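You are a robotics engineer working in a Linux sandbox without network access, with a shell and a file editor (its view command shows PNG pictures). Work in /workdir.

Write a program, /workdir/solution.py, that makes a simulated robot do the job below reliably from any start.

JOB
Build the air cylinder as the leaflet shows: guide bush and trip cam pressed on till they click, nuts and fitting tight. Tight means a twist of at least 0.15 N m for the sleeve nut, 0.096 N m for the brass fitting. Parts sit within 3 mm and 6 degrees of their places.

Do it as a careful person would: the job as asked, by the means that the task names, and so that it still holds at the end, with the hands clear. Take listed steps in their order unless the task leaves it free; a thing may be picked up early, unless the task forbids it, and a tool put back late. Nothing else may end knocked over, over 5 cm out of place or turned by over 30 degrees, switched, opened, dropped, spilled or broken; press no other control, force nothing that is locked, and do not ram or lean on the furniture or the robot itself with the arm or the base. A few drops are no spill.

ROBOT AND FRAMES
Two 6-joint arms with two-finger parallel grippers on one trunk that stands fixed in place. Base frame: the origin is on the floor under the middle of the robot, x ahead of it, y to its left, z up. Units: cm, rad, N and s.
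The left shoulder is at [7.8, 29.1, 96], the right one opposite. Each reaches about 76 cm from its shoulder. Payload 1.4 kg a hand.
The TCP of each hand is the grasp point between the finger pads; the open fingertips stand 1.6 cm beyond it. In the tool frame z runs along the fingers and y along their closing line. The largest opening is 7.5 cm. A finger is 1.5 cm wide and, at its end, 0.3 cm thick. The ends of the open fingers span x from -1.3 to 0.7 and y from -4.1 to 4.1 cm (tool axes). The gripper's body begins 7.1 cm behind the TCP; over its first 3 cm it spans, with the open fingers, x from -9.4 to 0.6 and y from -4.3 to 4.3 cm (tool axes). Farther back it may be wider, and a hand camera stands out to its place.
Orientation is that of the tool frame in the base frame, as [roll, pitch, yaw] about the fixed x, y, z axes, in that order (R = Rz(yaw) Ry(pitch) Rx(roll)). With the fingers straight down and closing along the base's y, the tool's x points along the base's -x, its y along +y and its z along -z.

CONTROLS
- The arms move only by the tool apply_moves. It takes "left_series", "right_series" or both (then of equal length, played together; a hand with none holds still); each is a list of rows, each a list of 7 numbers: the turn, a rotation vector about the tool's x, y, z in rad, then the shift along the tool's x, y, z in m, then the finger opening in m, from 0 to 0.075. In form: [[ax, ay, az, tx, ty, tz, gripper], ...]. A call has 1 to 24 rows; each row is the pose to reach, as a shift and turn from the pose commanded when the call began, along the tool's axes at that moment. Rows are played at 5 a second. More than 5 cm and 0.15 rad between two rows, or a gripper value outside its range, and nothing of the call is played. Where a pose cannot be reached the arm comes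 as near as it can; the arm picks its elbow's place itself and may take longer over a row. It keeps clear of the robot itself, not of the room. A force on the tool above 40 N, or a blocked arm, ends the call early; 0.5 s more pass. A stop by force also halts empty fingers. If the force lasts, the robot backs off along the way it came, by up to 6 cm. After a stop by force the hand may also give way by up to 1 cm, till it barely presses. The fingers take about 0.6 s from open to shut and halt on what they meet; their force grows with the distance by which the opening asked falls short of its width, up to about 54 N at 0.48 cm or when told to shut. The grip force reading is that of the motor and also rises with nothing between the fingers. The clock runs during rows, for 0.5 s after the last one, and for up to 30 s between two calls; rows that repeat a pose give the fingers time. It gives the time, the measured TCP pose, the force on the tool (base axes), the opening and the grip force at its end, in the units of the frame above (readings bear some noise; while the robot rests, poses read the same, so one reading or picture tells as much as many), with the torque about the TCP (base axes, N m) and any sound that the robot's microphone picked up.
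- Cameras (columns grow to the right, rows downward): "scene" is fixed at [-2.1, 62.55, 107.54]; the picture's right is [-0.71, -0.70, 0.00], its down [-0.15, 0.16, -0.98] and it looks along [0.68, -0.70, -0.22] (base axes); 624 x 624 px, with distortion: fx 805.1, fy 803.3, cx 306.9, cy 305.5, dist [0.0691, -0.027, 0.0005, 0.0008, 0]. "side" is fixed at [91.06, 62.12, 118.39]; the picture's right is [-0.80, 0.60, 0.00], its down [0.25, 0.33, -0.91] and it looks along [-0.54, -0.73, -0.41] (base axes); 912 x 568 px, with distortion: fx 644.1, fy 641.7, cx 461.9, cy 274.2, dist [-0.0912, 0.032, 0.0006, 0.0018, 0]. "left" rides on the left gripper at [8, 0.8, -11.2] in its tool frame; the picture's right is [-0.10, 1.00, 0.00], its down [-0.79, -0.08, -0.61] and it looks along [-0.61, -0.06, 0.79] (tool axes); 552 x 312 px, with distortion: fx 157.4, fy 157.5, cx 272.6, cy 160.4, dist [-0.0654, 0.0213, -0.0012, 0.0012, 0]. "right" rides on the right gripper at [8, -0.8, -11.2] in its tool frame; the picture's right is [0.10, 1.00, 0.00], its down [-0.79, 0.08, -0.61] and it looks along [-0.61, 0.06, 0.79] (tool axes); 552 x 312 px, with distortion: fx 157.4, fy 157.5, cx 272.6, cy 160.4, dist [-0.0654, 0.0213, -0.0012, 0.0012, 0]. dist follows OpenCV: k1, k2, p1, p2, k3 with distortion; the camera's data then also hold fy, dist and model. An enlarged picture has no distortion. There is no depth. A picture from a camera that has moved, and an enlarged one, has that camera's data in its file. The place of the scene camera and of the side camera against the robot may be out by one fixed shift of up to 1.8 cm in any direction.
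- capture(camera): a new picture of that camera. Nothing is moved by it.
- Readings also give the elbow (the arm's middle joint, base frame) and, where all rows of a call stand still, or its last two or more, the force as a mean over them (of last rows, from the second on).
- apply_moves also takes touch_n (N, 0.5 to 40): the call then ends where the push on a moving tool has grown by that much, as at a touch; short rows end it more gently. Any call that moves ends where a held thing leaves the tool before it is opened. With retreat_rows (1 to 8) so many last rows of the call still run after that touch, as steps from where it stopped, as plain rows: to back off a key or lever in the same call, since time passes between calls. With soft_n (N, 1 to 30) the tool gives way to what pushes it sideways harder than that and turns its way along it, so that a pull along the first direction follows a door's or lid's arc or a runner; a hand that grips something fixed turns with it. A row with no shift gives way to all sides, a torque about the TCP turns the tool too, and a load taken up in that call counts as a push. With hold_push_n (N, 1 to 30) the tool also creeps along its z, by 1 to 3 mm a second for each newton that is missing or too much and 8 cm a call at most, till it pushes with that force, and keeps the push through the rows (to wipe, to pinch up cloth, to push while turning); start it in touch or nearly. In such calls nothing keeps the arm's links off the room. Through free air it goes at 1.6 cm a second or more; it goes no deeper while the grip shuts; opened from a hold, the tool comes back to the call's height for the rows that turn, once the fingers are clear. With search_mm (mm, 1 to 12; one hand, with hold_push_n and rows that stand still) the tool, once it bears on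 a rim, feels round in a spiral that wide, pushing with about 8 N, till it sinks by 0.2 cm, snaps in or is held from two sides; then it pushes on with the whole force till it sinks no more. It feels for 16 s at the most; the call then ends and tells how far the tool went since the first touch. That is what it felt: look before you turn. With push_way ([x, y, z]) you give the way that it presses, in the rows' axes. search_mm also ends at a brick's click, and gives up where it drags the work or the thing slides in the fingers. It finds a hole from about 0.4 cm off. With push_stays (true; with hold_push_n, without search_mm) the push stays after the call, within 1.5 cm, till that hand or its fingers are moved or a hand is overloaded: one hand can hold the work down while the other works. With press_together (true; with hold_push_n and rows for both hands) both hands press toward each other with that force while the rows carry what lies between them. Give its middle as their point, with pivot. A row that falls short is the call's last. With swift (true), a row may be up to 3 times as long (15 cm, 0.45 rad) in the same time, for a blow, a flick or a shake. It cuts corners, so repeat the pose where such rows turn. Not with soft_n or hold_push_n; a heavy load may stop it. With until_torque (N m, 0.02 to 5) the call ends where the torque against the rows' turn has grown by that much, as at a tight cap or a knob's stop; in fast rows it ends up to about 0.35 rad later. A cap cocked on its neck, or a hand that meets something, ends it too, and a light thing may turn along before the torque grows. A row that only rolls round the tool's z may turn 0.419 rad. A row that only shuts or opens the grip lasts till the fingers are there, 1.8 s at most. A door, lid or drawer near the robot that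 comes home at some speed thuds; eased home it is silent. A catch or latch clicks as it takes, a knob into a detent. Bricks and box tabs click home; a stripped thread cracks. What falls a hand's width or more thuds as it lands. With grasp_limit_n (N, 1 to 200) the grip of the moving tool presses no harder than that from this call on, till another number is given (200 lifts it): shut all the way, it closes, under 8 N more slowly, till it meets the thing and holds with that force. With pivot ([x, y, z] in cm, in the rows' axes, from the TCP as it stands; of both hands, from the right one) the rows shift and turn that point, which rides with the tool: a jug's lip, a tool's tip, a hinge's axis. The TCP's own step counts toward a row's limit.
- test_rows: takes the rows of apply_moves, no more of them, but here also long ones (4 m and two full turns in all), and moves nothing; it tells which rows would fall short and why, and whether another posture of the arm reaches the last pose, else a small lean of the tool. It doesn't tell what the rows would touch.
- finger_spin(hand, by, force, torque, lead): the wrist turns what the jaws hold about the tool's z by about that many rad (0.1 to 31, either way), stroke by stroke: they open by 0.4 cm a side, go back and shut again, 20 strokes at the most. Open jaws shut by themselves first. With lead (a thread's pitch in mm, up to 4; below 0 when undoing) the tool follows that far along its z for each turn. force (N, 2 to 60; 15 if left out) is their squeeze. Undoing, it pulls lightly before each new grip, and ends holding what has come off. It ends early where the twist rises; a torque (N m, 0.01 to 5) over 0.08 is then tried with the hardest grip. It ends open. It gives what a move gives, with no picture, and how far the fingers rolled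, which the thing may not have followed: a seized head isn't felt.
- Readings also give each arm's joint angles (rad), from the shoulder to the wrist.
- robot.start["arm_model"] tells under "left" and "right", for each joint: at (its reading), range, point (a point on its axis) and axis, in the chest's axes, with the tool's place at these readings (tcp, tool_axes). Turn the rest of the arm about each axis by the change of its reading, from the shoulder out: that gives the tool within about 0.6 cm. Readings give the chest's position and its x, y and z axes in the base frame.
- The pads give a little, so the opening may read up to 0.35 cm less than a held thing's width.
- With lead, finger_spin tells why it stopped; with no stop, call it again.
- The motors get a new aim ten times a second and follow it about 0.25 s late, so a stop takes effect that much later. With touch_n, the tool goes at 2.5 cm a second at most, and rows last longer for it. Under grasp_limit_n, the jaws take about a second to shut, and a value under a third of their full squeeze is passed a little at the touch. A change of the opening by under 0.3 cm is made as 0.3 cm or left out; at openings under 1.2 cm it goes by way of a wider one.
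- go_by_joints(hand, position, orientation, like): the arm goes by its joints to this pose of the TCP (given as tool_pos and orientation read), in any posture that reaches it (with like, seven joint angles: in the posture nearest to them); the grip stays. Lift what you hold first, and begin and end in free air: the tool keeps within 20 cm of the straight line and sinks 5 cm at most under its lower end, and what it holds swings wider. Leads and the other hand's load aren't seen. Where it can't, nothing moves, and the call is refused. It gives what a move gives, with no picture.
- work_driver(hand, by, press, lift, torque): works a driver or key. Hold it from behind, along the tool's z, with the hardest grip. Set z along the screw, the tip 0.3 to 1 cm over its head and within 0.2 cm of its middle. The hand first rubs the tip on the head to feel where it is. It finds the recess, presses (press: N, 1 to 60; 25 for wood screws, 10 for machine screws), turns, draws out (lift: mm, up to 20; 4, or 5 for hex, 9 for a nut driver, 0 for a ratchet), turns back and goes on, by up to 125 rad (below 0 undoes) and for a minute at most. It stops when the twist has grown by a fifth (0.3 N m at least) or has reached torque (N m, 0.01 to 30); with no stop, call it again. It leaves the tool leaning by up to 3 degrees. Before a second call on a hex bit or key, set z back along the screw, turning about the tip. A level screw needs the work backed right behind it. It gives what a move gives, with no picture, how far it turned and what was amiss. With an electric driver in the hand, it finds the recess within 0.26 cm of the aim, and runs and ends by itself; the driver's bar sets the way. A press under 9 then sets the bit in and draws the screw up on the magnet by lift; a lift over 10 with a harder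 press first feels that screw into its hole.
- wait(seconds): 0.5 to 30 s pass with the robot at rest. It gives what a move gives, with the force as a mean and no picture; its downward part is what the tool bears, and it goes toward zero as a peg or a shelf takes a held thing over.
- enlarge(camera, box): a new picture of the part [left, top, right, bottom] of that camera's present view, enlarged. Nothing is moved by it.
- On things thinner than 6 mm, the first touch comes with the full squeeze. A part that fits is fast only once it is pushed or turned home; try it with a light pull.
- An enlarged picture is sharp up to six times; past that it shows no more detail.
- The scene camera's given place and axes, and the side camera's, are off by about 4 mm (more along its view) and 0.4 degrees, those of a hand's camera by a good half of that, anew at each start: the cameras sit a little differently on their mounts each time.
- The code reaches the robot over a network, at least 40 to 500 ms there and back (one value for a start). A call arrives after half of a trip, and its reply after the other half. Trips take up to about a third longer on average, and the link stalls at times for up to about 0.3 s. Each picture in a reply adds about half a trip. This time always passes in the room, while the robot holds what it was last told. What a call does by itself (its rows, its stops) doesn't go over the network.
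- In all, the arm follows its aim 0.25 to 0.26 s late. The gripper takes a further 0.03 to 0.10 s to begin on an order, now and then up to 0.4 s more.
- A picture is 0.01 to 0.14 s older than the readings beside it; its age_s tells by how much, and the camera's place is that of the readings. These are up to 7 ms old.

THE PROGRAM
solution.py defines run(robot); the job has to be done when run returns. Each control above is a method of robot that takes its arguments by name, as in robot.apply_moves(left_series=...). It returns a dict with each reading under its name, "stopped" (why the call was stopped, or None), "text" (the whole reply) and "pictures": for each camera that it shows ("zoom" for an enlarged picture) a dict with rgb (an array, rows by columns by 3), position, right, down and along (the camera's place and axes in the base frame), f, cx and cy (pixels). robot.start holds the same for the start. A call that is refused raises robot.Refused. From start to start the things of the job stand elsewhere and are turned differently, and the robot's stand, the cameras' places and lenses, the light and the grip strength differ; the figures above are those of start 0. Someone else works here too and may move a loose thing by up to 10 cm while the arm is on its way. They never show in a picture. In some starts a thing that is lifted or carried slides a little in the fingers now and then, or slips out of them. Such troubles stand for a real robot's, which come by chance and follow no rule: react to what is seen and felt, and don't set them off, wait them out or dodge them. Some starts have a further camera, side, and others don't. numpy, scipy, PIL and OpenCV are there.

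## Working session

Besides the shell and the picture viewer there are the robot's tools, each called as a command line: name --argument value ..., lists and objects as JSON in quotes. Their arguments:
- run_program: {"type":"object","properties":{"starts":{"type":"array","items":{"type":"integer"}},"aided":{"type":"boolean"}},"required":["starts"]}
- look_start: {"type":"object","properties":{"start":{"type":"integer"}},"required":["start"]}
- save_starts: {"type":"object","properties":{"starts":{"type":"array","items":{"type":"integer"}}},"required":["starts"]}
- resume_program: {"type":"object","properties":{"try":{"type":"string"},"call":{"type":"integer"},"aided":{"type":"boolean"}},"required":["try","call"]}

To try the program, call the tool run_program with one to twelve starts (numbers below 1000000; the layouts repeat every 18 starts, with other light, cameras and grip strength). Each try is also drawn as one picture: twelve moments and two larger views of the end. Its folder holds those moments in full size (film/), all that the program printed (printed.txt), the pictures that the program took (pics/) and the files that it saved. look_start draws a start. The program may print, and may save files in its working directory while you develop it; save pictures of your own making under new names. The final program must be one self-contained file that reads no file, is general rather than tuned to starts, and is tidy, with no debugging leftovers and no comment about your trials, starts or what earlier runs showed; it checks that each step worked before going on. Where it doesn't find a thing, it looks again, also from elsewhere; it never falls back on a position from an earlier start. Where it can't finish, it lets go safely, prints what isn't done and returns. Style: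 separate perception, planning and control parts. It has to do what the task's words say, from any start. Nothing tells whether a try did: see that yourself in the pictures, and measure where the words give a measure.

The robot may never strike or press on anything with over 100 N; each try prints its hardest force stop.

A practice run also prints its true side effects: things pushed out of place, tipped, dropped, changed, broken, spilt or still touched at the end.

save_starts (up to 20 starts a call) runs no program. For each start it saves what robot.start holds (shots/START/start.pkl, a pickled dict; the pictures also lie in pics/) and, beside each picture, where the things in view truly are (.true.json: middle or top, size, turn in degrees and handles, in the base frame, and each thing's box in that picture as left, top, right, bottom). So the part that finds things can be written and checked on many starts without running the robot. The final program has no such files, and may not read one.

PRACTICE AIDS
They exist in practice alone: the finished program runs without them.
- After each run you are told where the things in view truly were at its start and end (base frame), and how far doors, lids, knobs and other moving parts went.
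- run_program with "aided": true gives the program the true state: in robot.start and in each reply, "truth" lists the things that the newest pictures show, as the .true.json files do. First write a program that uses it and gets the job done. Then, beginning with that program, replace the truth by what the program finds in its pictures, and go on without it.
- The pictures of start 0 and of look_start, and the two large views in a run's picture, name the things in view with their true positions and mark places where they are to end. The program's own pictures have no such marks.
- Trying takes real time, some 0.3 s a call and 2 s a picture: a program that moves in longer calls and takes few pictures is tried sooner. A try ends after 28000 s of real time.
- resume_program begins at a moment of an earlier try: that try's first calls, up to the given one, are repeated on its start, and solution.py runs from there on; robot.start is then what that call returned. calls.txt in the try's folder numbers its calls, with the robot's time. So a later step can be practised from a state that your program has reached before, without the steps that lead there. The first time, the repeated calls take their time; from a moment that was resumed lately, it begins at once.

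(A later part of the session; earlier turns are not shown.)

```bash
cd /workdir; d=$(ls -d runs/* | tail -1); echo $d; grep -v "find \| hand \|travel" $d/log.txt | sed 's/  */ /g' | cut -c1-220 | head -80
```

```text
runs/016_start46
 272 671 #522 PLAN sleeve nut 0.9 [r t9 l-80 r2 c0.0 at [-13.3 -25.4 1.1]] [r t80 l-80 r4 c0.7 at [-2.2 2.2 15.1]]
 279 678 #528 lying sleeve nut merit 0.80 n 714 [ 0.039 0.206 -0. -0.002 -0.005 -0.003] | at [-13.3 -25.19 1.08] tilt 89.7 | true [-13.3 -25.2 1.1] tilt 90
 284 685 #531 settle right [[-1.8, -0.7, -0.3], [1.2, -0.3, -0.5], [0.2, 0.1, -0.3]]
 287 688 #532 grip sleeve nut width 2.11 of 2.20 force 15.5
 299 695 #538 held sleeve nut merit 0.75 n 522 [ 0.034 -0.015 -0.103 0.001 -0.014 0.008] spread 0.004 | at [-2.1 2.27 19.27] tilt 1.7 | true [-2.1 2.4 19.3] tilt 1
 302 699 #539 settle right [[-0.4, 0.1, -0.7]]
 305 700 #540 down: asked foot 14.80 read foot [-2.103 2.257 15.065] [-1.0, -0.8, 1.0] true [-2.1 2.3 16.6] yaw 161.0 tilt 1
 306 700 #541 down: asked foot 14.60 read foot [-2.064 2.248 15.052] [-2.3, 0.0, 2.1] true [-2.1 2.3 16.6] yaw 161.0 tilt 1
 312 700 #545 held sleeve nut merit 0.66 n 513 [-0.072 0.038 0.118 -0.003 0.005 -0.016] spread 0.004 | at [-2.02 2.1 16.5 ] tilt 1.0 | true [-2.1 2.3 16.6] tilt 1
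 321 705 #547 reply: None {'heard': 'thud'}
 325 705 #551 lying sleeve nut merit 0.24 n 683 [ 0.24 0.131 -0.092 0.354 -0.108 -0.002] | at [-1.69 2.3 16.57] tilt 20.2 | true [-7.8 13. 1. ] tilt 77
 325 705 #551 STATE on
 325 705 #551 stroke [r t40 l40 r2 c0.6 at [-2.2 2.2 16.2]] 1.308996938995747 1.5707963267948966
 334 715 #557 lying sleeve nut merit 0.24 n 895 [ 0.028 0.248 0.017 0.088 -0.071 -0.016] | at [-1.66 2.55 16.58] tilt 26.2 | true [-7.8 13. 1. ] tilt 77
 338 722 #561 settle right [[1.2, -0.0, 0.5], [-0.9, -1.7, 1.2], [0.3, -0.3, 1.7], [-0.5, -0.7, -0.5]]
 343 731 #563 turn 0 miss [ 0.123 -0.166 0.041 0.009 0.011 0.009] F [-2.5, -2.8, -0.5] T [0.01, 0.0, 0.02] w 0.0 true [-7.8 13. 1. ] yaw 16.0 tilt 77
 348 741 #565 turn 1 miss [ 0.03 -0.13 0.081 0.007 0.008 0.005] F [-2.1, -3.0, -0.6] T [-0.02, 0.0, 0.04] w 0.0 true [-7.8 13. 1. ] yaw 16.0 tilt 77
 354 751 #567 turn 2 miss [ 0.029 -0.121 0.055 0.007 0.009 0.007] F [-1.8, -3.2, -0.3] T [0.02, -0.02, 0.04] w 0.0 true [-7.8 13. 1. ] yaw 16.0 tilt 77
 360 760 #569 turn 3 miss [ 0.102 -0.062 0.029 0.007 0.006 0.005] F [-1.0, -0.1, -0.2] T [0.05, 0.01, 0.04] w 0.0 true [-7.8 13. 1. ] yaw 16.0 tilt 77
 366 770 #571 turn 4 miss [ 0.068 -0.04 0.129 0.008 0.013 0.007] F [0.4, 0.7, -0.3] T [0.03, -0.03, 0.04] w 0.0 true [-7.8 13. 1. ] yaw 16.0 tilt 77
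 371 780 #573 turn 5 miss [ 0.023 -0.112 0.054 0.005 0.014 0.002] F [-2.1, -2.9, -0.8] T [0.02, 0.01, 0.03] w 0.0 true [-7.8 13. 1. ] yaw 16.0 tilt 77
 379 789 #575 turn 6 miss [ 0.068 -0.171 0.071 0.008 0.012 0.007] F [-1.5, -1.1, -0.7] T [0.01, 0.02, -0.04] w 0.0 true [-7.8 13. 1. ] yaw 16.0 tilt 77
 384 799 #577 turn 7 miss [0.159 0.076 0.088 0.011 0.01 0.008] F [2.0, 1.5, 0.5] T [-0.04, 0.01, -0.01] w 0.0 true [-7.8 13. 1. ] yaw 16.0 tilt 77
 391 809 #579 turn 8 miss [-0.003 -0.165 0.058 0.01 0.012 0.011] F [-1.2, -3.6, -1.0] T [0.03, -0.03, 0.02] w 0.0 true [-7.8 13. 1. ] yaw 16.0 tilt 77
 397 818 #581 turn 9 miss [ 0.037 -0.106 0.043 0.005 0.009 0.002] F [-2.0, -2.7, -1.0] T [-0.03, -0.02, 0.02] w 0.0 true [-7.8 13. 1. ] yaw 16.0 tilt 77
 402 828 #583 turn 10 miss [-0.022 -0.077 0.19 0.011 0.012 0.009] F [0.4, -0.4, -0.3] T [0.0, 0.01, 0.02] w 0.0 true [-7.8 13. 1. ] yaw 16.0 tilt 77
 410 838 #585 turn 11 miss [ 0.044 -0.019 0.03 0.006 0.013 0.008] F [-2.8, -2.5, -1.3] T [0.0, 0.01, 0.0] w 0.0 true [-7.8 13. 1. ] yaw 16.0 tilt 77
 416 847 #587 turn 12 miss [-0.087 -0.052 0.131 0.009 0.01 0.011] F [-0.9, -2.8, -1.2] T [-0.01, 0.01, 0.05] w 0.0 true [-7.8 13. 1. ] yaw 16.0 tilt 77
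 422 857 #589 turn 13 miss [ 0.005 -0.071 0.07 0.009 0.01 0.007] F [-1.8, -2.9, -0.8] T [0.0, 0.01, 0.07] w 0.0 true [-7.8 13. 1. ] yaw 16.0 tilt 77
 428 867 #591 turn 14 miss [-0.054 -0.182 0.026 0.008 0.008 0.008] F [-1.5, -1.5, 0.4] T [0.03, 0.02, 0.03] w 0.0 true [-7.8 13. 1. ] yaw 16.0 tilt 77
 434 876 #593 turn 15 miss [-0.063 -0.132 0.146 0.006 0.01 0.006] F [-2.4, -2.9, -1.7] T [-0.03, 0.0, 0.0] w 0.0 true [-7.8 13. 1. ] yaw 16.0 tilt 77
 441 886 #595 turn 16 miss [-0.063 -0.126 0.024 0.011 0.007 0.007] F [0.7, 1.6, 0.2] T [0.01, -0.02, 0.03] w 0.0 true [-7.8 13. 1. ] yaw 16.0 tilt 77
 446 896 #597 turn 17 miss [ 0.106 -0.148 0.136 0.006 0.01 0.005] F [-1.9, -2.9, 0.1] T [0.02, -0.01, 0.0] w 0.0 true [-7.8 13. 1. ] yaw 16.0 tilt 77
 452 906 #599 turn 18 miss [ 0.006 -0.134 0.078 0.011 0.008 0.004] F [-1.2, -3.0, -1.2] T [0.03, 0.02, -0.01] w 0.0 true [-7.8 13. 1. ] yaw 16.0 tilt 77
 458 916 #601 turn 19 miss [ 0.036 -0.143 0.086 0.009 0.01 0.006] F [-2.3, -3.6, 0.2] T [-0.01, 0.0, 0.02] w 0.0 true [-7.8 13. 1. ] yaw 16.0 tilt 77
 465 925 #603 turn 20 miss [ 0.013 -0.164 0.077 0.011 0.01 0.01 ] F [-1.8, -3.0, -0.7] T [0.03, -0.03, 0.03] w 0.0 true [-7.8 13. 1. ] yaw 16.0 tilt 77
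 471 935 #605 turn 21 miss [ 0.012 -0.078 0.019 0.007 0.009 0.004] F [-1.5, -3.0, -0.7] T [0.03, 0.0, 0.06] w 0.0 true [-7.8 13. 1. ] yaw 16.0 tilt 77
 476 945 #607 turn 22 miss [-0.086 -0.05 0.058 0.005 0.011 0.006] F [-2.0, -3.1, -1.1] T [0.02, 0.01, 0.0] w 0.0 true [-7.8 13. 1. ] yaw 16.0 tilt 77
 482 954 #609 turn 23 miss [-0.124 -0.191 0.017 0.005 0.008 0.003] F [-1.1, -2.2, -1.0] T [0.03, -0.01, 0.01] w 0.0 true [-7.8 13. 1. ] yaw 16.0 tilt 77
 488 964 #611 turn 24 miss [-0.011 -0.186 0.176 0.007 0.009 0.006] F [-2.9, -3.1, -0.4] T [-0.06, -0.01, 0.05] w 0.0 true [-7.8 13. 1. ] yaw 16.0 tilt 77
 493 974 #613 turn 25 miss [-0.117 -0.113 0.03 0.007 0.009 0.009] F [-1.5, -3.0, -0.3] T [-0.03, -0.04, 0.03] w 0.0 true [-7.8 13. 1. ] yaw 16.0 tilt 77
 499 984 #615 turn 26 miss [ 0.022 -0.131 -0.016 0.008 0.008 0.007] F [-2.8, -3.1, -0.2] T [0.02, 0.03, 0.03] w 0.0 true [-7.8 13. 1. ] yaw 16.0 tilt 77
 504 993 #617 turn 27 miss [-0.081 -0.044 0.03 0.002 0.011 0.006] F [-1.2, -3.4, -0.1] T [0.02, 0.02, 0.03] w 0.0 true [-7.8 13. 1. ] yaw 16.0 tilt 77
 508 1003 #619 turn 28 miss [-0.006 -0.104 0.015 0.009 0.007 0.007] F [-0.1, -0.2, -0.5] T [0.03, 0.05, 0.02] w 0.0 true [-7.8 13. 1. ] yaw 16.0 tilt 77
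 513 1013 #621 turn 29 miss [-0.136 -0.125 0.154 0.008 0.009 0.008] F [0.2, -1.0, -0.7] T [-0.01, 0.03, 0.01] w 0.0 true [-7.8 13. 1. ] yaw 16.0 tilt 77
 520 1016 #626 lying sleeve nut merit 0.52 n 641 [ 0.131 -0.007 0.109 0.001 -0.443 0. ] | at [-2.07 2.19 15.32] tilt 25.4 | true [-7.8 13. 1. ] tilt 77
 520 1016 #626 STATE turned
```

```bash
cd /workdir && wc -l src/*.py dev/*.py && cat build.sh
```

```text
    17 src/00_head.py
   234 src/10_geometry.py
    65 src/20_kit.py
    76 src/25_parts.py
    40 src/27_hand.py
    26 src/28_job.py
   262 src/30_vision.py
    73 src/35_fitting.py
   196 src/37_finding.py
    23 src/38_room.py
    30 src/39_scene.py
   156 src/50_kinematics.py
   134 src/55_paths.py
    41 src/58_viewpoints.py
   208 src/60_grasps.py
    50 src/62_turning.py
   143 src/70_arm.py
   128 src/75_eyes.py
    74 src/80_survey.py
    89 src/85_handling.py
    43 src/90_job.py
    70 dev/calib.py
    31 dev/dimfit.py
    18 dev/e1.py
    23 dev/e2.py
    26 dev/e3.py
    40 dev/e4.py
    37 dev/e5.py
    25 dev/e6.py
     7 dev/e7.py
    19 dev/e8.py
    58 dev/e9.py
     4 dev/ed.py
    33 dev/explib.py
    15 dev/findtest.py
    47 dev/lib.py
   101 dev/note.py
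    22 dev/ortho.py
    22 dev/plantest.py
    40 dev/roomfit.py
    19 dev/truthfit.py
  2765 total
#!/bin/bash
cd /workdir && cat src/*.py dev/note.py dev/$1.py > solution.py && python -m pyflakes solution.py 2>/dev/null | head; python -c "import ast;ast.parse(open('/workdir/solution.py').read())"
```

```bash
cd /workdir && cat src/00_head.py src/10_geometry.py src/20_kit.py src/25_parts.py
```

```text
"""Builds the tie-rod air cylinder of the leaflet.

Lengths are in cm and angles in rad. Unless a name says otherwise, poses are 4 x 4 matrices in
the kit frame: its origin is on the mat under the cylinder's axis, z points up, and the air
port lies toward -y.
"""
import copy
import functools
import itertools

import cv2
import numpy as np
from scipy.ndimage import gaussian_filter1d
from scipy.sparse.csgraph import dijkstra
from scipy.spatial import ConvexHull
from scipy.spatial.transform import Rotation


# =============================================================================================
# Geometry
# =============================================================================================

X_AXIS, Y_AXIS, Z_AXIS = np.eye(3)


def norm(v):
    return float(np.sqrt(np.dot(v, v)))


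def unit(v):
    v = np.asarray(v, float)
    return v / (np.linalg.norm(v, axis=-1, keepdims=True) + 1e-12)


def cross_matrix(v):
    return np.array([[0, -v[2], v[1]], [v[2], 0, -v[0]], [-v[1], v[0], 0]])


def cross(a, b):
    return cross_matrix(a) @ b


def rotation(vector):
    """Rotation matrix of a rotation vector."""
    return cv2.Rodrigues(np.asarray(vector, float))[0]


def rotation_vector(matrix):
    return Rotation.from_matrix(matrix).as_rotvec()


def angle_between(a, b):
    return float(np.arctan2(norm(cross(a, b)), np.dot(a, b)))


def swing(a, b):
    """The least rotation that takes direction a to direction b."""
    axis = cross(a, b)
    if norm(axis) < 1e-9:
        axis = cross(a, X_AXIS if abs(a[0]) < 0.9 else Y_AXIS)
    return rotation(unit(axis) * angle_between(a, b))


def heading(azimuth):
    return np.array([np.cos(azimuth), np.sin(azimuth), 0.0])


def frame(position=(0, 0, 0), axes=None):
    pose = np.eye(4)
    pose[:3, 3] = position
    if axes is not None:
        pose[:3, :3] = axes
    return pose


def inverse(pose):
    return frame(-pose[:3, :3].T @ pose[:3, 3], pose[:3, :3].T)


def transform(pose, points):
    return np.asarray(points, float) @ pose[:3, :3].T + pose[:3, 3]


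def shifted(pose, shift):
    return frame(pose[:3, 3] + shift, pose[:3, :3])


def turned(pose, matrix, about):
    return frame(about + matrix @ (pose[:3, 3] - about), matrix @ pose[:3, :3])


def moved(pose, motion):
    """A pose after a shift (motion[:3]) and a turn about its own origin (motion[3:])."""
    return frame(pose[:3, 3] + motion[:3], rotation(motion[3:]) @ pose[:3, :3])


def difference(pose, origin):
    """The motion that takes origin to pose."""
    return np.r_[pose[:3, 3] - origin[:3, 3], rotation_vector(pose[:3, :3] @ origin[:3, :3].T)]


def line_of_poses(start, goal, step, turn_step):
    """Poses from start (left out) to goal, at most step and turn_step apart."""
    motion = difference(goal, start)
    count = max(1, int(np.ceil(max(norm(motion[:3]) / step, norm(motion[3:]) / turn_step))))
    return [moved(start, motion * i / count) for i in range(1, count + 1)]


def circle_points(radius, count):
    angles = (np.arange(count) + 0.5) * 2 * np.pi / count
    return radius * np.stack([np.cos(angles), np.sin(angles), np.zeros(count)], 1)


def cloud(points):
    """Points as columns of four numbers, for fast tests against planes."""
    return np.c_[points, np.ones(len(points))].T.astype(np.float32)


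def placed(pose, clouds):
    return [(pose.astype(np.float32) @ centres, radius) for centres, radius in clouds]


class Hull:
    """A convex solid."""

    def __init__(self, corners):
        hull = ConvexHull(corners)
        self.corners = hull.points[hull.vertices]
        self.triangles = hull.points[hull.simplices]
        planes = hull.equations[np.unique(hull.equations.round(4) + 0.0, axis=0, return_index=True)[1]]
        self.normals, self.offsets = planes[:, :3], planes[:, 3]
        self.centre = (self.corners.min(0) + self.corners.max(0)) / 2
        self.radius = float(np.linalg.norm(self.corners - self.centre, axis=1).max())

    def distance(self, points):
        """Signed distance of points: exact over the faces, a little short round the edges."""
        return (points @ self.normals.T + self.offsets).max(-1)

    def hides(self, points, eye, slack):
        """Which points the solid, shrunk by slack, hides from the eye."""
        at_eye = self.normals @ eye + self.offsets + slack
        nearness = -(self.normals / np.where(np.abs(at_eye) < 1e-9, 1e-9, at_eye)[:, None]) @ (points - eye).T
        return nearness[at_eye > 0].min(0, initial=np.inf) > nearness[at_eye <= 0].max(0, initial=1.0)


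class Shape:
    """A rigid body made of convex solids, with the edges that a camera sees on it."""

    def __init__(self):
        self.hulls, self.rims, self.walls, self.lines = [], [], [], []
        self.balls = np.zeros((0, 4))

    def add_hull(self, corners):
        hull = Hull(np.array(corners, float))
        self.hulls.append(hull)
        self.balls = np.vstack([self.balls, [*hull.centre, hull.radius]])
        return self

    def add_box(self, xs, ys, zs, edges=True, bevel=0.0):
        """A box; bevel cuts its top edges."""
        def square(z, inset):
            (x0, x1), (y0, y1) = (xs[0] + inset, xs[1] - inset), (ys[0] + inset, ys[1] - inset)
            return [(x0, y0, z), (x1, y0, z), (x1, y1, z), (x0, y1, z)]
        levels = [square(zs[0], 0), square(zs[1] - bevel, 0)] + ([square(zs[1], bevel)] if bevel else [])
        self.add_hull(sum(levels, []))
        if edges:
            self.lines += [(level[i], level[i - 1]) for level in levels for i in range(4)]
            self.lines += list(zip(levels[0], levels[1]))
        return self

    def add_round(self, profile, at=(0, 0), edges=True, sides=16):
        """A convex solid of revolution about z, from (radius, height) pairs going upward."""
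        self.add_hull(np.vstack([circle_points(r, sides) + [*at, z] for r, z in profile]))
        if edges:
            self.add_rims(profile, at)
            self.walls += [(*at, *low, *high) for low, high in zip(profile, profile[1:])
                           if high[1] - low[1] > 0.25]
        return self

    def add_limb(self, start, end, radius):
        """A rod with blunt ends."""
        ball = radius * unit([way for way in itertools.product((-1, 0, 1), repeat=3) if np.count_nonzero(way) % 2])
        return self.add_hull(np.vstack([start + 1.1 * ball, end + 1.1 * ball]))

    def add_rims(self, rims, at=(0, 0)):
        self.rims += [(*at, r, z) for r, z in rims]
        return self

    def edge_points(self, eye, spacing):
        """Points and tangents along the edges and along the outline seen from the eye."""
        points, tangents = [np.zeros((0, 3))], [np.zeros((0, 3))]
        for x, y, r, z in self.rims:
            ring = circle_points(1.0, max(12, int(2 * np.pi * r / spacing)))
            points.append(ring * r + [x, y, z])
            tangents.append(ring[:, [1, 0, 2]] * [-1, 1, 0])
        lines = list(self.lines)
        for x, y, r0, z0, r1, z1 in self.walls:
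            way = eye - [x, y, z0]
            cosine = (r0 + (r1 - r0) / (z1 - z0) * way[2]) / (np.hypot(way[0], way[1]) + 1e-9)
            if abs(cosine) < 1:
                for side in (-1, 1):
                    out = heading(np.arctan2(way[1], way[0]) + side * np.arccos(cosine))
                    lines.append((out * r0 + [x, y, z0], out * r1 + [x, y, z1]))
        for a, b in lines:
            a, way = np.asarray(a, float), np.subtract(b, a, dtype=float)
            count = max(2, int(norm(way) / spacing))
            points.append(a + way * ((np.arange(count) + 0.5) / count)[:, None])
            tangents.append(np.tile(unit(way), (count, 1)))
        return np.vstack(points), np.vstack(tangents)

    def skin(self, spacing):
        """Points spread over the surface, with those that stand out farthest among them."""
        points = []
        for a, b, c in np.vstack([hull.triangles for hull in self.hulls]):
            count = int(2 * max(norm(b - a), norm(c - a)) / spacing) + 1
            u, v = np.triu_indices(count + 1)
            points.append(a + np.outer(u, b - a) / count + np.outer(count - v, c - a) / count)
        points = np.vstack(points)
        points = points[np.argsort(-np.linalg.norm(points - points.mean(0), axis=1))]
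        return points[np.unique(np.floor(points / spacing + 0.31), axis=0, return_index=True)[1]]

    def distance(self, points):
        return np.min([hull.distance(points) for hull in self.hulls], 0)

    def hulls_between(self, eye, centre, radius):
        """The solids that may stand between the eye and a ball."""
        ways, line = self.balls[:, :3] - eye, centre - eye
        gaps = ways - np.clip(ways @ line / (line @ line + 1e-9), 0, 1)[:, None] * line
        return [self.hulls[i] for i in np.flatnonzero((gaps * gaps).sum(1) < (self.balls[:, 3] + radius) ** 2)]


def hidden_by(bodies, points, eye, slack=0.012):
    """Which points any of the bodies, given as (shape, pose) and shrunk by slack, hides from the eye."""
    hidden = np.zeros(len(points), bool)
    if not len(points):
        return hidden
    low, high = points.min(0), points.max(0)
    centre, radius = (low + high) / 2, norm(high - low) / 2 + abs(slack)
    for shape, pose in bodies:
        axes, origin = pose[:3, :3], pose[:3, 3]
        own_eye = (eye - origin) @ axes
        hulls = shape.hulls_between(own_eye, (centre - origin) @ axes, radius)
        if hulls:
            own = (points - origin) @ axes
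            rays = unit(own - own_eye)
            for hull in hulls:
                way = hull.centre - own_eye
                near = np.flatnonzero((way @ way - (rays @ way) ** 2 < (hull.radius + abs(slack)) ** 2) & ~hidden)
                if len(near):
                    hidden[near] = hull.hides(own[near], own_eye, slack)
    return hidden

# =============================================================================================
# The kit: dimensions of the mat, the fixture and the parts
# =============================================================================================

MAT_X, MAT_Y, TABLE_Z, TABLE_FRONT = (-20.0, 13.0), (-28.0, 28.0), -0.8, -23.8
WASHER_PEGS = [(-12.5, y) for y in (7.8, 2.6, -2.6, -7.8)]
BUSH_HOLDER, FITTING_HOLDER = (-13.5, 22.5), (1.5, -15.0)
PRINTED_CIRCLES = ([(7, 22.5, 2.145), (5, 15, 1.475), (-2.5, 22.5, 2.47), (*BUSH_HOLDER, 1.42),
                    (-14, 15, 1.872), (*FITTING_HOLDER, 1.365), (1.5, -22, 1.475)]
                   + [(x, y, 1.365) for x in (-6.5, -13.5) for y in (-15, -22)]
                   + [(x, y, 1.075) for x, y in WASHER_PEGS])
PRINTED_SQUARE, PRINT_Z, PRINT_WIDTH = (-5.0, 15.0, 3.172), 0.02, 0.11
TIE_RODS = [(x, y) for x in (2.2, -2.2) for y in (2.2, -2.2)]
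PLATE, TIE_ROD_TOP, BLOCK_TOP, RECESS_FLOOR = (4.7, 9.1, 1.42), 14.7, 3.8, 3.2
PORT, PORT_TOP = (0.0, -6.4), 3.14


def printed_pattern():
    pattern = Shape()
    pattern.rims = [(x, y, r, PRINT_Z) for x, y, r in PRINTED_CIRCLES]
    x, y, half = PRINTED_SQUARE
    corners = [(x + a * half, y + b * half, PRINT_Z) for a, b in ((-1, -1), (1, -1), (1, 1), (-1, 1))]
    pattern.lines = [(corners[i], corners[i - 1]) for i in range(4)]
    return pattern


def fixture_shape():
    """The base with its tie rods, and the pegs and holders that stand on the mat."""
    shape = Shape().add_box((-4.7, 4.7), (-9.1, 9.1), (0, 1.42), edges=False)
    shape.add_box((-2.9, 2.9), (-2.9, 2.9), (1.42, BLOCK_TOP), bevel=0.1).add_rims([(2.39, BLOCK_TOP)])
    shape.add_box((-1.4, 1.4), (-7.8, -2.9), (1.42, PORT_TOP)).add_rims([(0.56, PORT_TOP)], PORT)
    for at in TIE_RODS:
        shape.add_round([(0.29, BLOCK_TOP), (0.29, TIE_ROD_TOP - 0.14), (0.17, TIE_ROD_TOP)], at, sides=10)
    for x, y in itertools.product((-1, 1), repeat=2):
        shape.add_box(sorted((3.4 * x, 5.7 * x)), sorted((7.9 * y, 10.1 * y)), (0, 1.0), edges=False)
    for at in WASHER_PEGS:
        shape.add_round([(0.56, 0), (0.56, 0.9)], at, sides=10)
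        shape.add_round([(0.29, 0.9), (0.29, 1.55)], at, edges=False, sides=6)
    shape.add_round([(1.15, 0), (1.15, 1.0)], BUSH_HOLDER)
    shape.add_round([(1.05, 0), (1.05, 0.75)], FITTING_HOLDER)
    return shape


def tray_shape():
    """The tray with its heap of cloths; the origin is at the middle of the wall that faces the mat."""
    tray = Shape().add_box((-22.6, 22.6), (0, 30), (TABLE_Z, 5.2), edges=False)
    tray.add_hull([(x, y, 5.2) for x in (-22, 22) for y in (2.5, 29)] + [(x, y, 15) for x in (-18, 18) for y in (10, 25)])
    tray.lines = [((-20, y, 5.2), (20, y, 5.2)) for y in (0, 30)] + [((x, 3, 5.2), (x, 27, 5.2)) for x in (-22.6, 22.6)]
    return tray


def leaflet_shape():
    """The leaflet on its stand; the origin is at the middle of its lower edge."""
    corners = [(0, -21, -0.5), (0, 21, -0.5), (14.5, 21, 25.7), (14.5, -21, 25.7)]
    leaflet = Shape().add_hull(corners + [(x, y, TABLE_Z) for x in (0, 17) for y in (-21, 21)])
    leaflet.lines = [(corners[i], corners[i - 1]) for i in range(4)]
    return leaflet


PATTERN, FIXTURE, TRAY, LEAFLET = printed_pattern(), fixture_shape(), tray_shape(), leaflet_shape()
MAT = Shape().add_box(MAT_X, MAT_Y, (TABLE_Z, 0))
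TABLE = Shape().add_box((TABLE_FRONT, 45), (-65, 68), (-4, TABLE_Z), edges=False)
SHIRTS = Shape().add_box((-22, 15), (-61, -30), (TABLE_Z, 3.6), edges=False)
TRUNK = Shape().add_box((-7, 16.3), (-43, 43), (79.4, 85.7)).add_box((-6, 5), (-5, 5), (85.7, 170), edges=False)


GREY = np.array([0.38, 0.19, 0.42])


class Kind:
    """One sort of part, as it sits in the cylinder: z points up and the origin is at half its height.

    tint holds the ranges of its colour, as tint_of gives it. solids are profiles of (radius, height
    over the foot), and rims are further circles to be seen on it. band (low, high, width) is where
    it is gripped, with a force of squeeze. rests are the tilts from upright at which it lies still
    on a flat top. A reversible part fits either way up.
    """

    SPINS = np.radians(np.arange(0, 360, 15))

    def __init__(self, name, tint, solids, rims, band, rests, squeeze, reversible=False, plate=None, slender=False, clarity=0.55,
                 leans=np.arange(-180, 180, 10)):
        self.name, self.tint, self.rests = name, np.array(tint, np.float32), rests
        self.squeeze, self.reversible, self.round, self.clarity = squeeze, reversible, plate is None, clarity
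        self.grey = bool(((self.tint[:, 0] < GREY) & (GREY < self.tint[:, 1] + 0.1)).all())
        self.height = solids[-1][-1][1]
        half = self.height / 2
        self.band, self.width = (band[0] - half, band[1] - half), band[2]
        self.leans = np.radians(leans)
        self.spins = self.SPINS if self.round else self.SPINS[::6]
        self.shape = Shape().add_rims([(r, z - half) for r, z in rims])
        for profile in solids:
            self.shape.add_round([(r, z - half) for r, z in profile])
        if plate:
            self.shape.add_box((-self.width / 2, self.width / 2), (-self.width / 2, self.width / 2),
                               (-half, plate - half), bevel=0.1)
            for at in TIE_RODS:
                self.shape.add_rims([(0.41, plate - half), (0.35, -half)], at)
        self.corners = np.vstack([hull.corners for hull in self.shape.hulls])
        self.radius = float(np.linalg.norm(self.corners, axis=1).max())
        self.clouds = [(cloud(self.shape.skin(0.35)), 0.0)]
        self.heart, self.bulk = np.zeros(3), self.shape
        if slender:
            self.heart, self.bulk = Z_AXIS * (0.6 - half), Shape()
            for profile in solids[:2]:
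                self.bulk.add_round([(r, z - 0.6) for r, z in profile])
        probes = np.random.default_rng(0).uniform(-1, 1, (6000, 3)) * (np.abs(self.corners).max(0) + 1.2)
        depth = self.bulk.distance(probes)
        self.core = probes[depth < -0.1][:60] + self.heart
        self.shell = probes[(depth > 0.5) & (depth < 1.1)][:60] + self.heart

    def standing(self, x, y, foot):
        return frame((x, y, foot + self.height / 2))


UPRIGHT, FLAT, INVERTED = 0.0, np.pi / 2, np.pi
ANY, BRASS = (-9, 9), ((0.15, 0.75), (-9, -0.3), (-9, 9))
RING = Kind("buffer ring", ((0.74, 1.4), (-1.6, -0.3), ANY), [[(1.5, 0), (1.6, 0.1), (1.6, 0.9), (1.5, 1.0)]],
            [(0.75, 1.0), (0.75, 0)], (0.1, 0.9, 3.2), (UPRIGHT,), 5, reversible=True,
            leans=np.arange(-90, 90, 2.5))
BARREL = Kind("barrel", ((0.08, 0.33), (0.11, 0.28), (-0.45, 0.45)), [[(2.2, 0), (2.2, 8.4)]],
              [(1.97, 8.4), (1.97, 0)], (0.1, 8.3, 4.4), (UPRIGHT, FLAT), 15, reversible=True, clarity=0.41)
PISTON = Kind("piston", ((0.08, 0.44), (0.11, 0.26), ANY),
              [[(1.85, 0), (1.85, 0.3), (1.85, 0.9), (1.85, 1.2)], [(0.825, 1.2), (0.825, 1.7)],
               [(0.58, 1.7), (0.58, 12.22), (0.4, 12.4)]], [], (4.0, 12.2, 1.16), (UPRIGHT, FLAT + 0.115), 30,
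              slender=True)
SPRING = Kind("spring", ((0.6, 9), (-0.15, 0.3), ANY), [[(1.2, 0), (1.2, 5.9)]], [], (0.1, 5.8, 2.4),
              (UPRIGHT, FLAT), 10, reversible=True, clarity=0.48)
CAP = Kind("front cap", ((-0.5, 0.1), (0.45, 1.0), ANY), [[(1.3, 2.0), (1.3, 3.2)]], [(0.93, 3.2), (0.83, 0)],
           (0, 1.9, 5.8), (UPRIGHT, FLAT), 25, plate=2.0)
BUSH = Kind("guide bush", BRASS, [[(0.78, 0), (0.78, 1.0)], [(1.15, 1.0), (1.15, 1.9)]], [(0.65, 1.9), (0.65, 0)],
            (1.0, 1.9, 2.3), (UPRIGHT, FLAT, INVERTED), 20)
WASHER = Kind("washer", ((0.3, 0.45), (0.12, 0.24), (0.4, 9)), [[(0.8, 0), (0.8, 0.4)]], [(0.36, 0.4), (0.36, 0)],
              (0, 0.4, 1.6), (UPRIGHT,), 15, reversible=True)
NUT = Kind("sleeve nut", ((0.13, 0.46), (0.05, 0.28), (-9, -0.3)), [[(0.7, 0), (0.7, 1.8)], [(1.1, 1.8), (1.1, 3.0)]],
           [(0.43, 0), (0.33, 3.0)], (1.8, 3.0, 2.2), (UPRIGHT, FLAT, INVERTED), 20)
CAM = Kind("trip cam", ((0.44, 0.66), (-9, -0.55), (-0.3, 9)), [[(1.2, 0), (1.2, 1.6), (0.7, 2.4)]], [(0.75, 0)],
           (0, 1.6, 2.4), (UPRIGHT, FLAT), 20)
FITTING = Kind("brass fitting", BRASS, [[(0.45, 0), (0.45, 0.7)], [(0.9, 0.7), (0.9, 2.3)], [(0.75, 2.3), (0.75, 3.0)],
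                                        [(0.7, 3.0), (0.7, 3.3)]], [], (0.7, 2.3, 1.8), (UPRIGHT, FLAT, INVERTED), 20)
```

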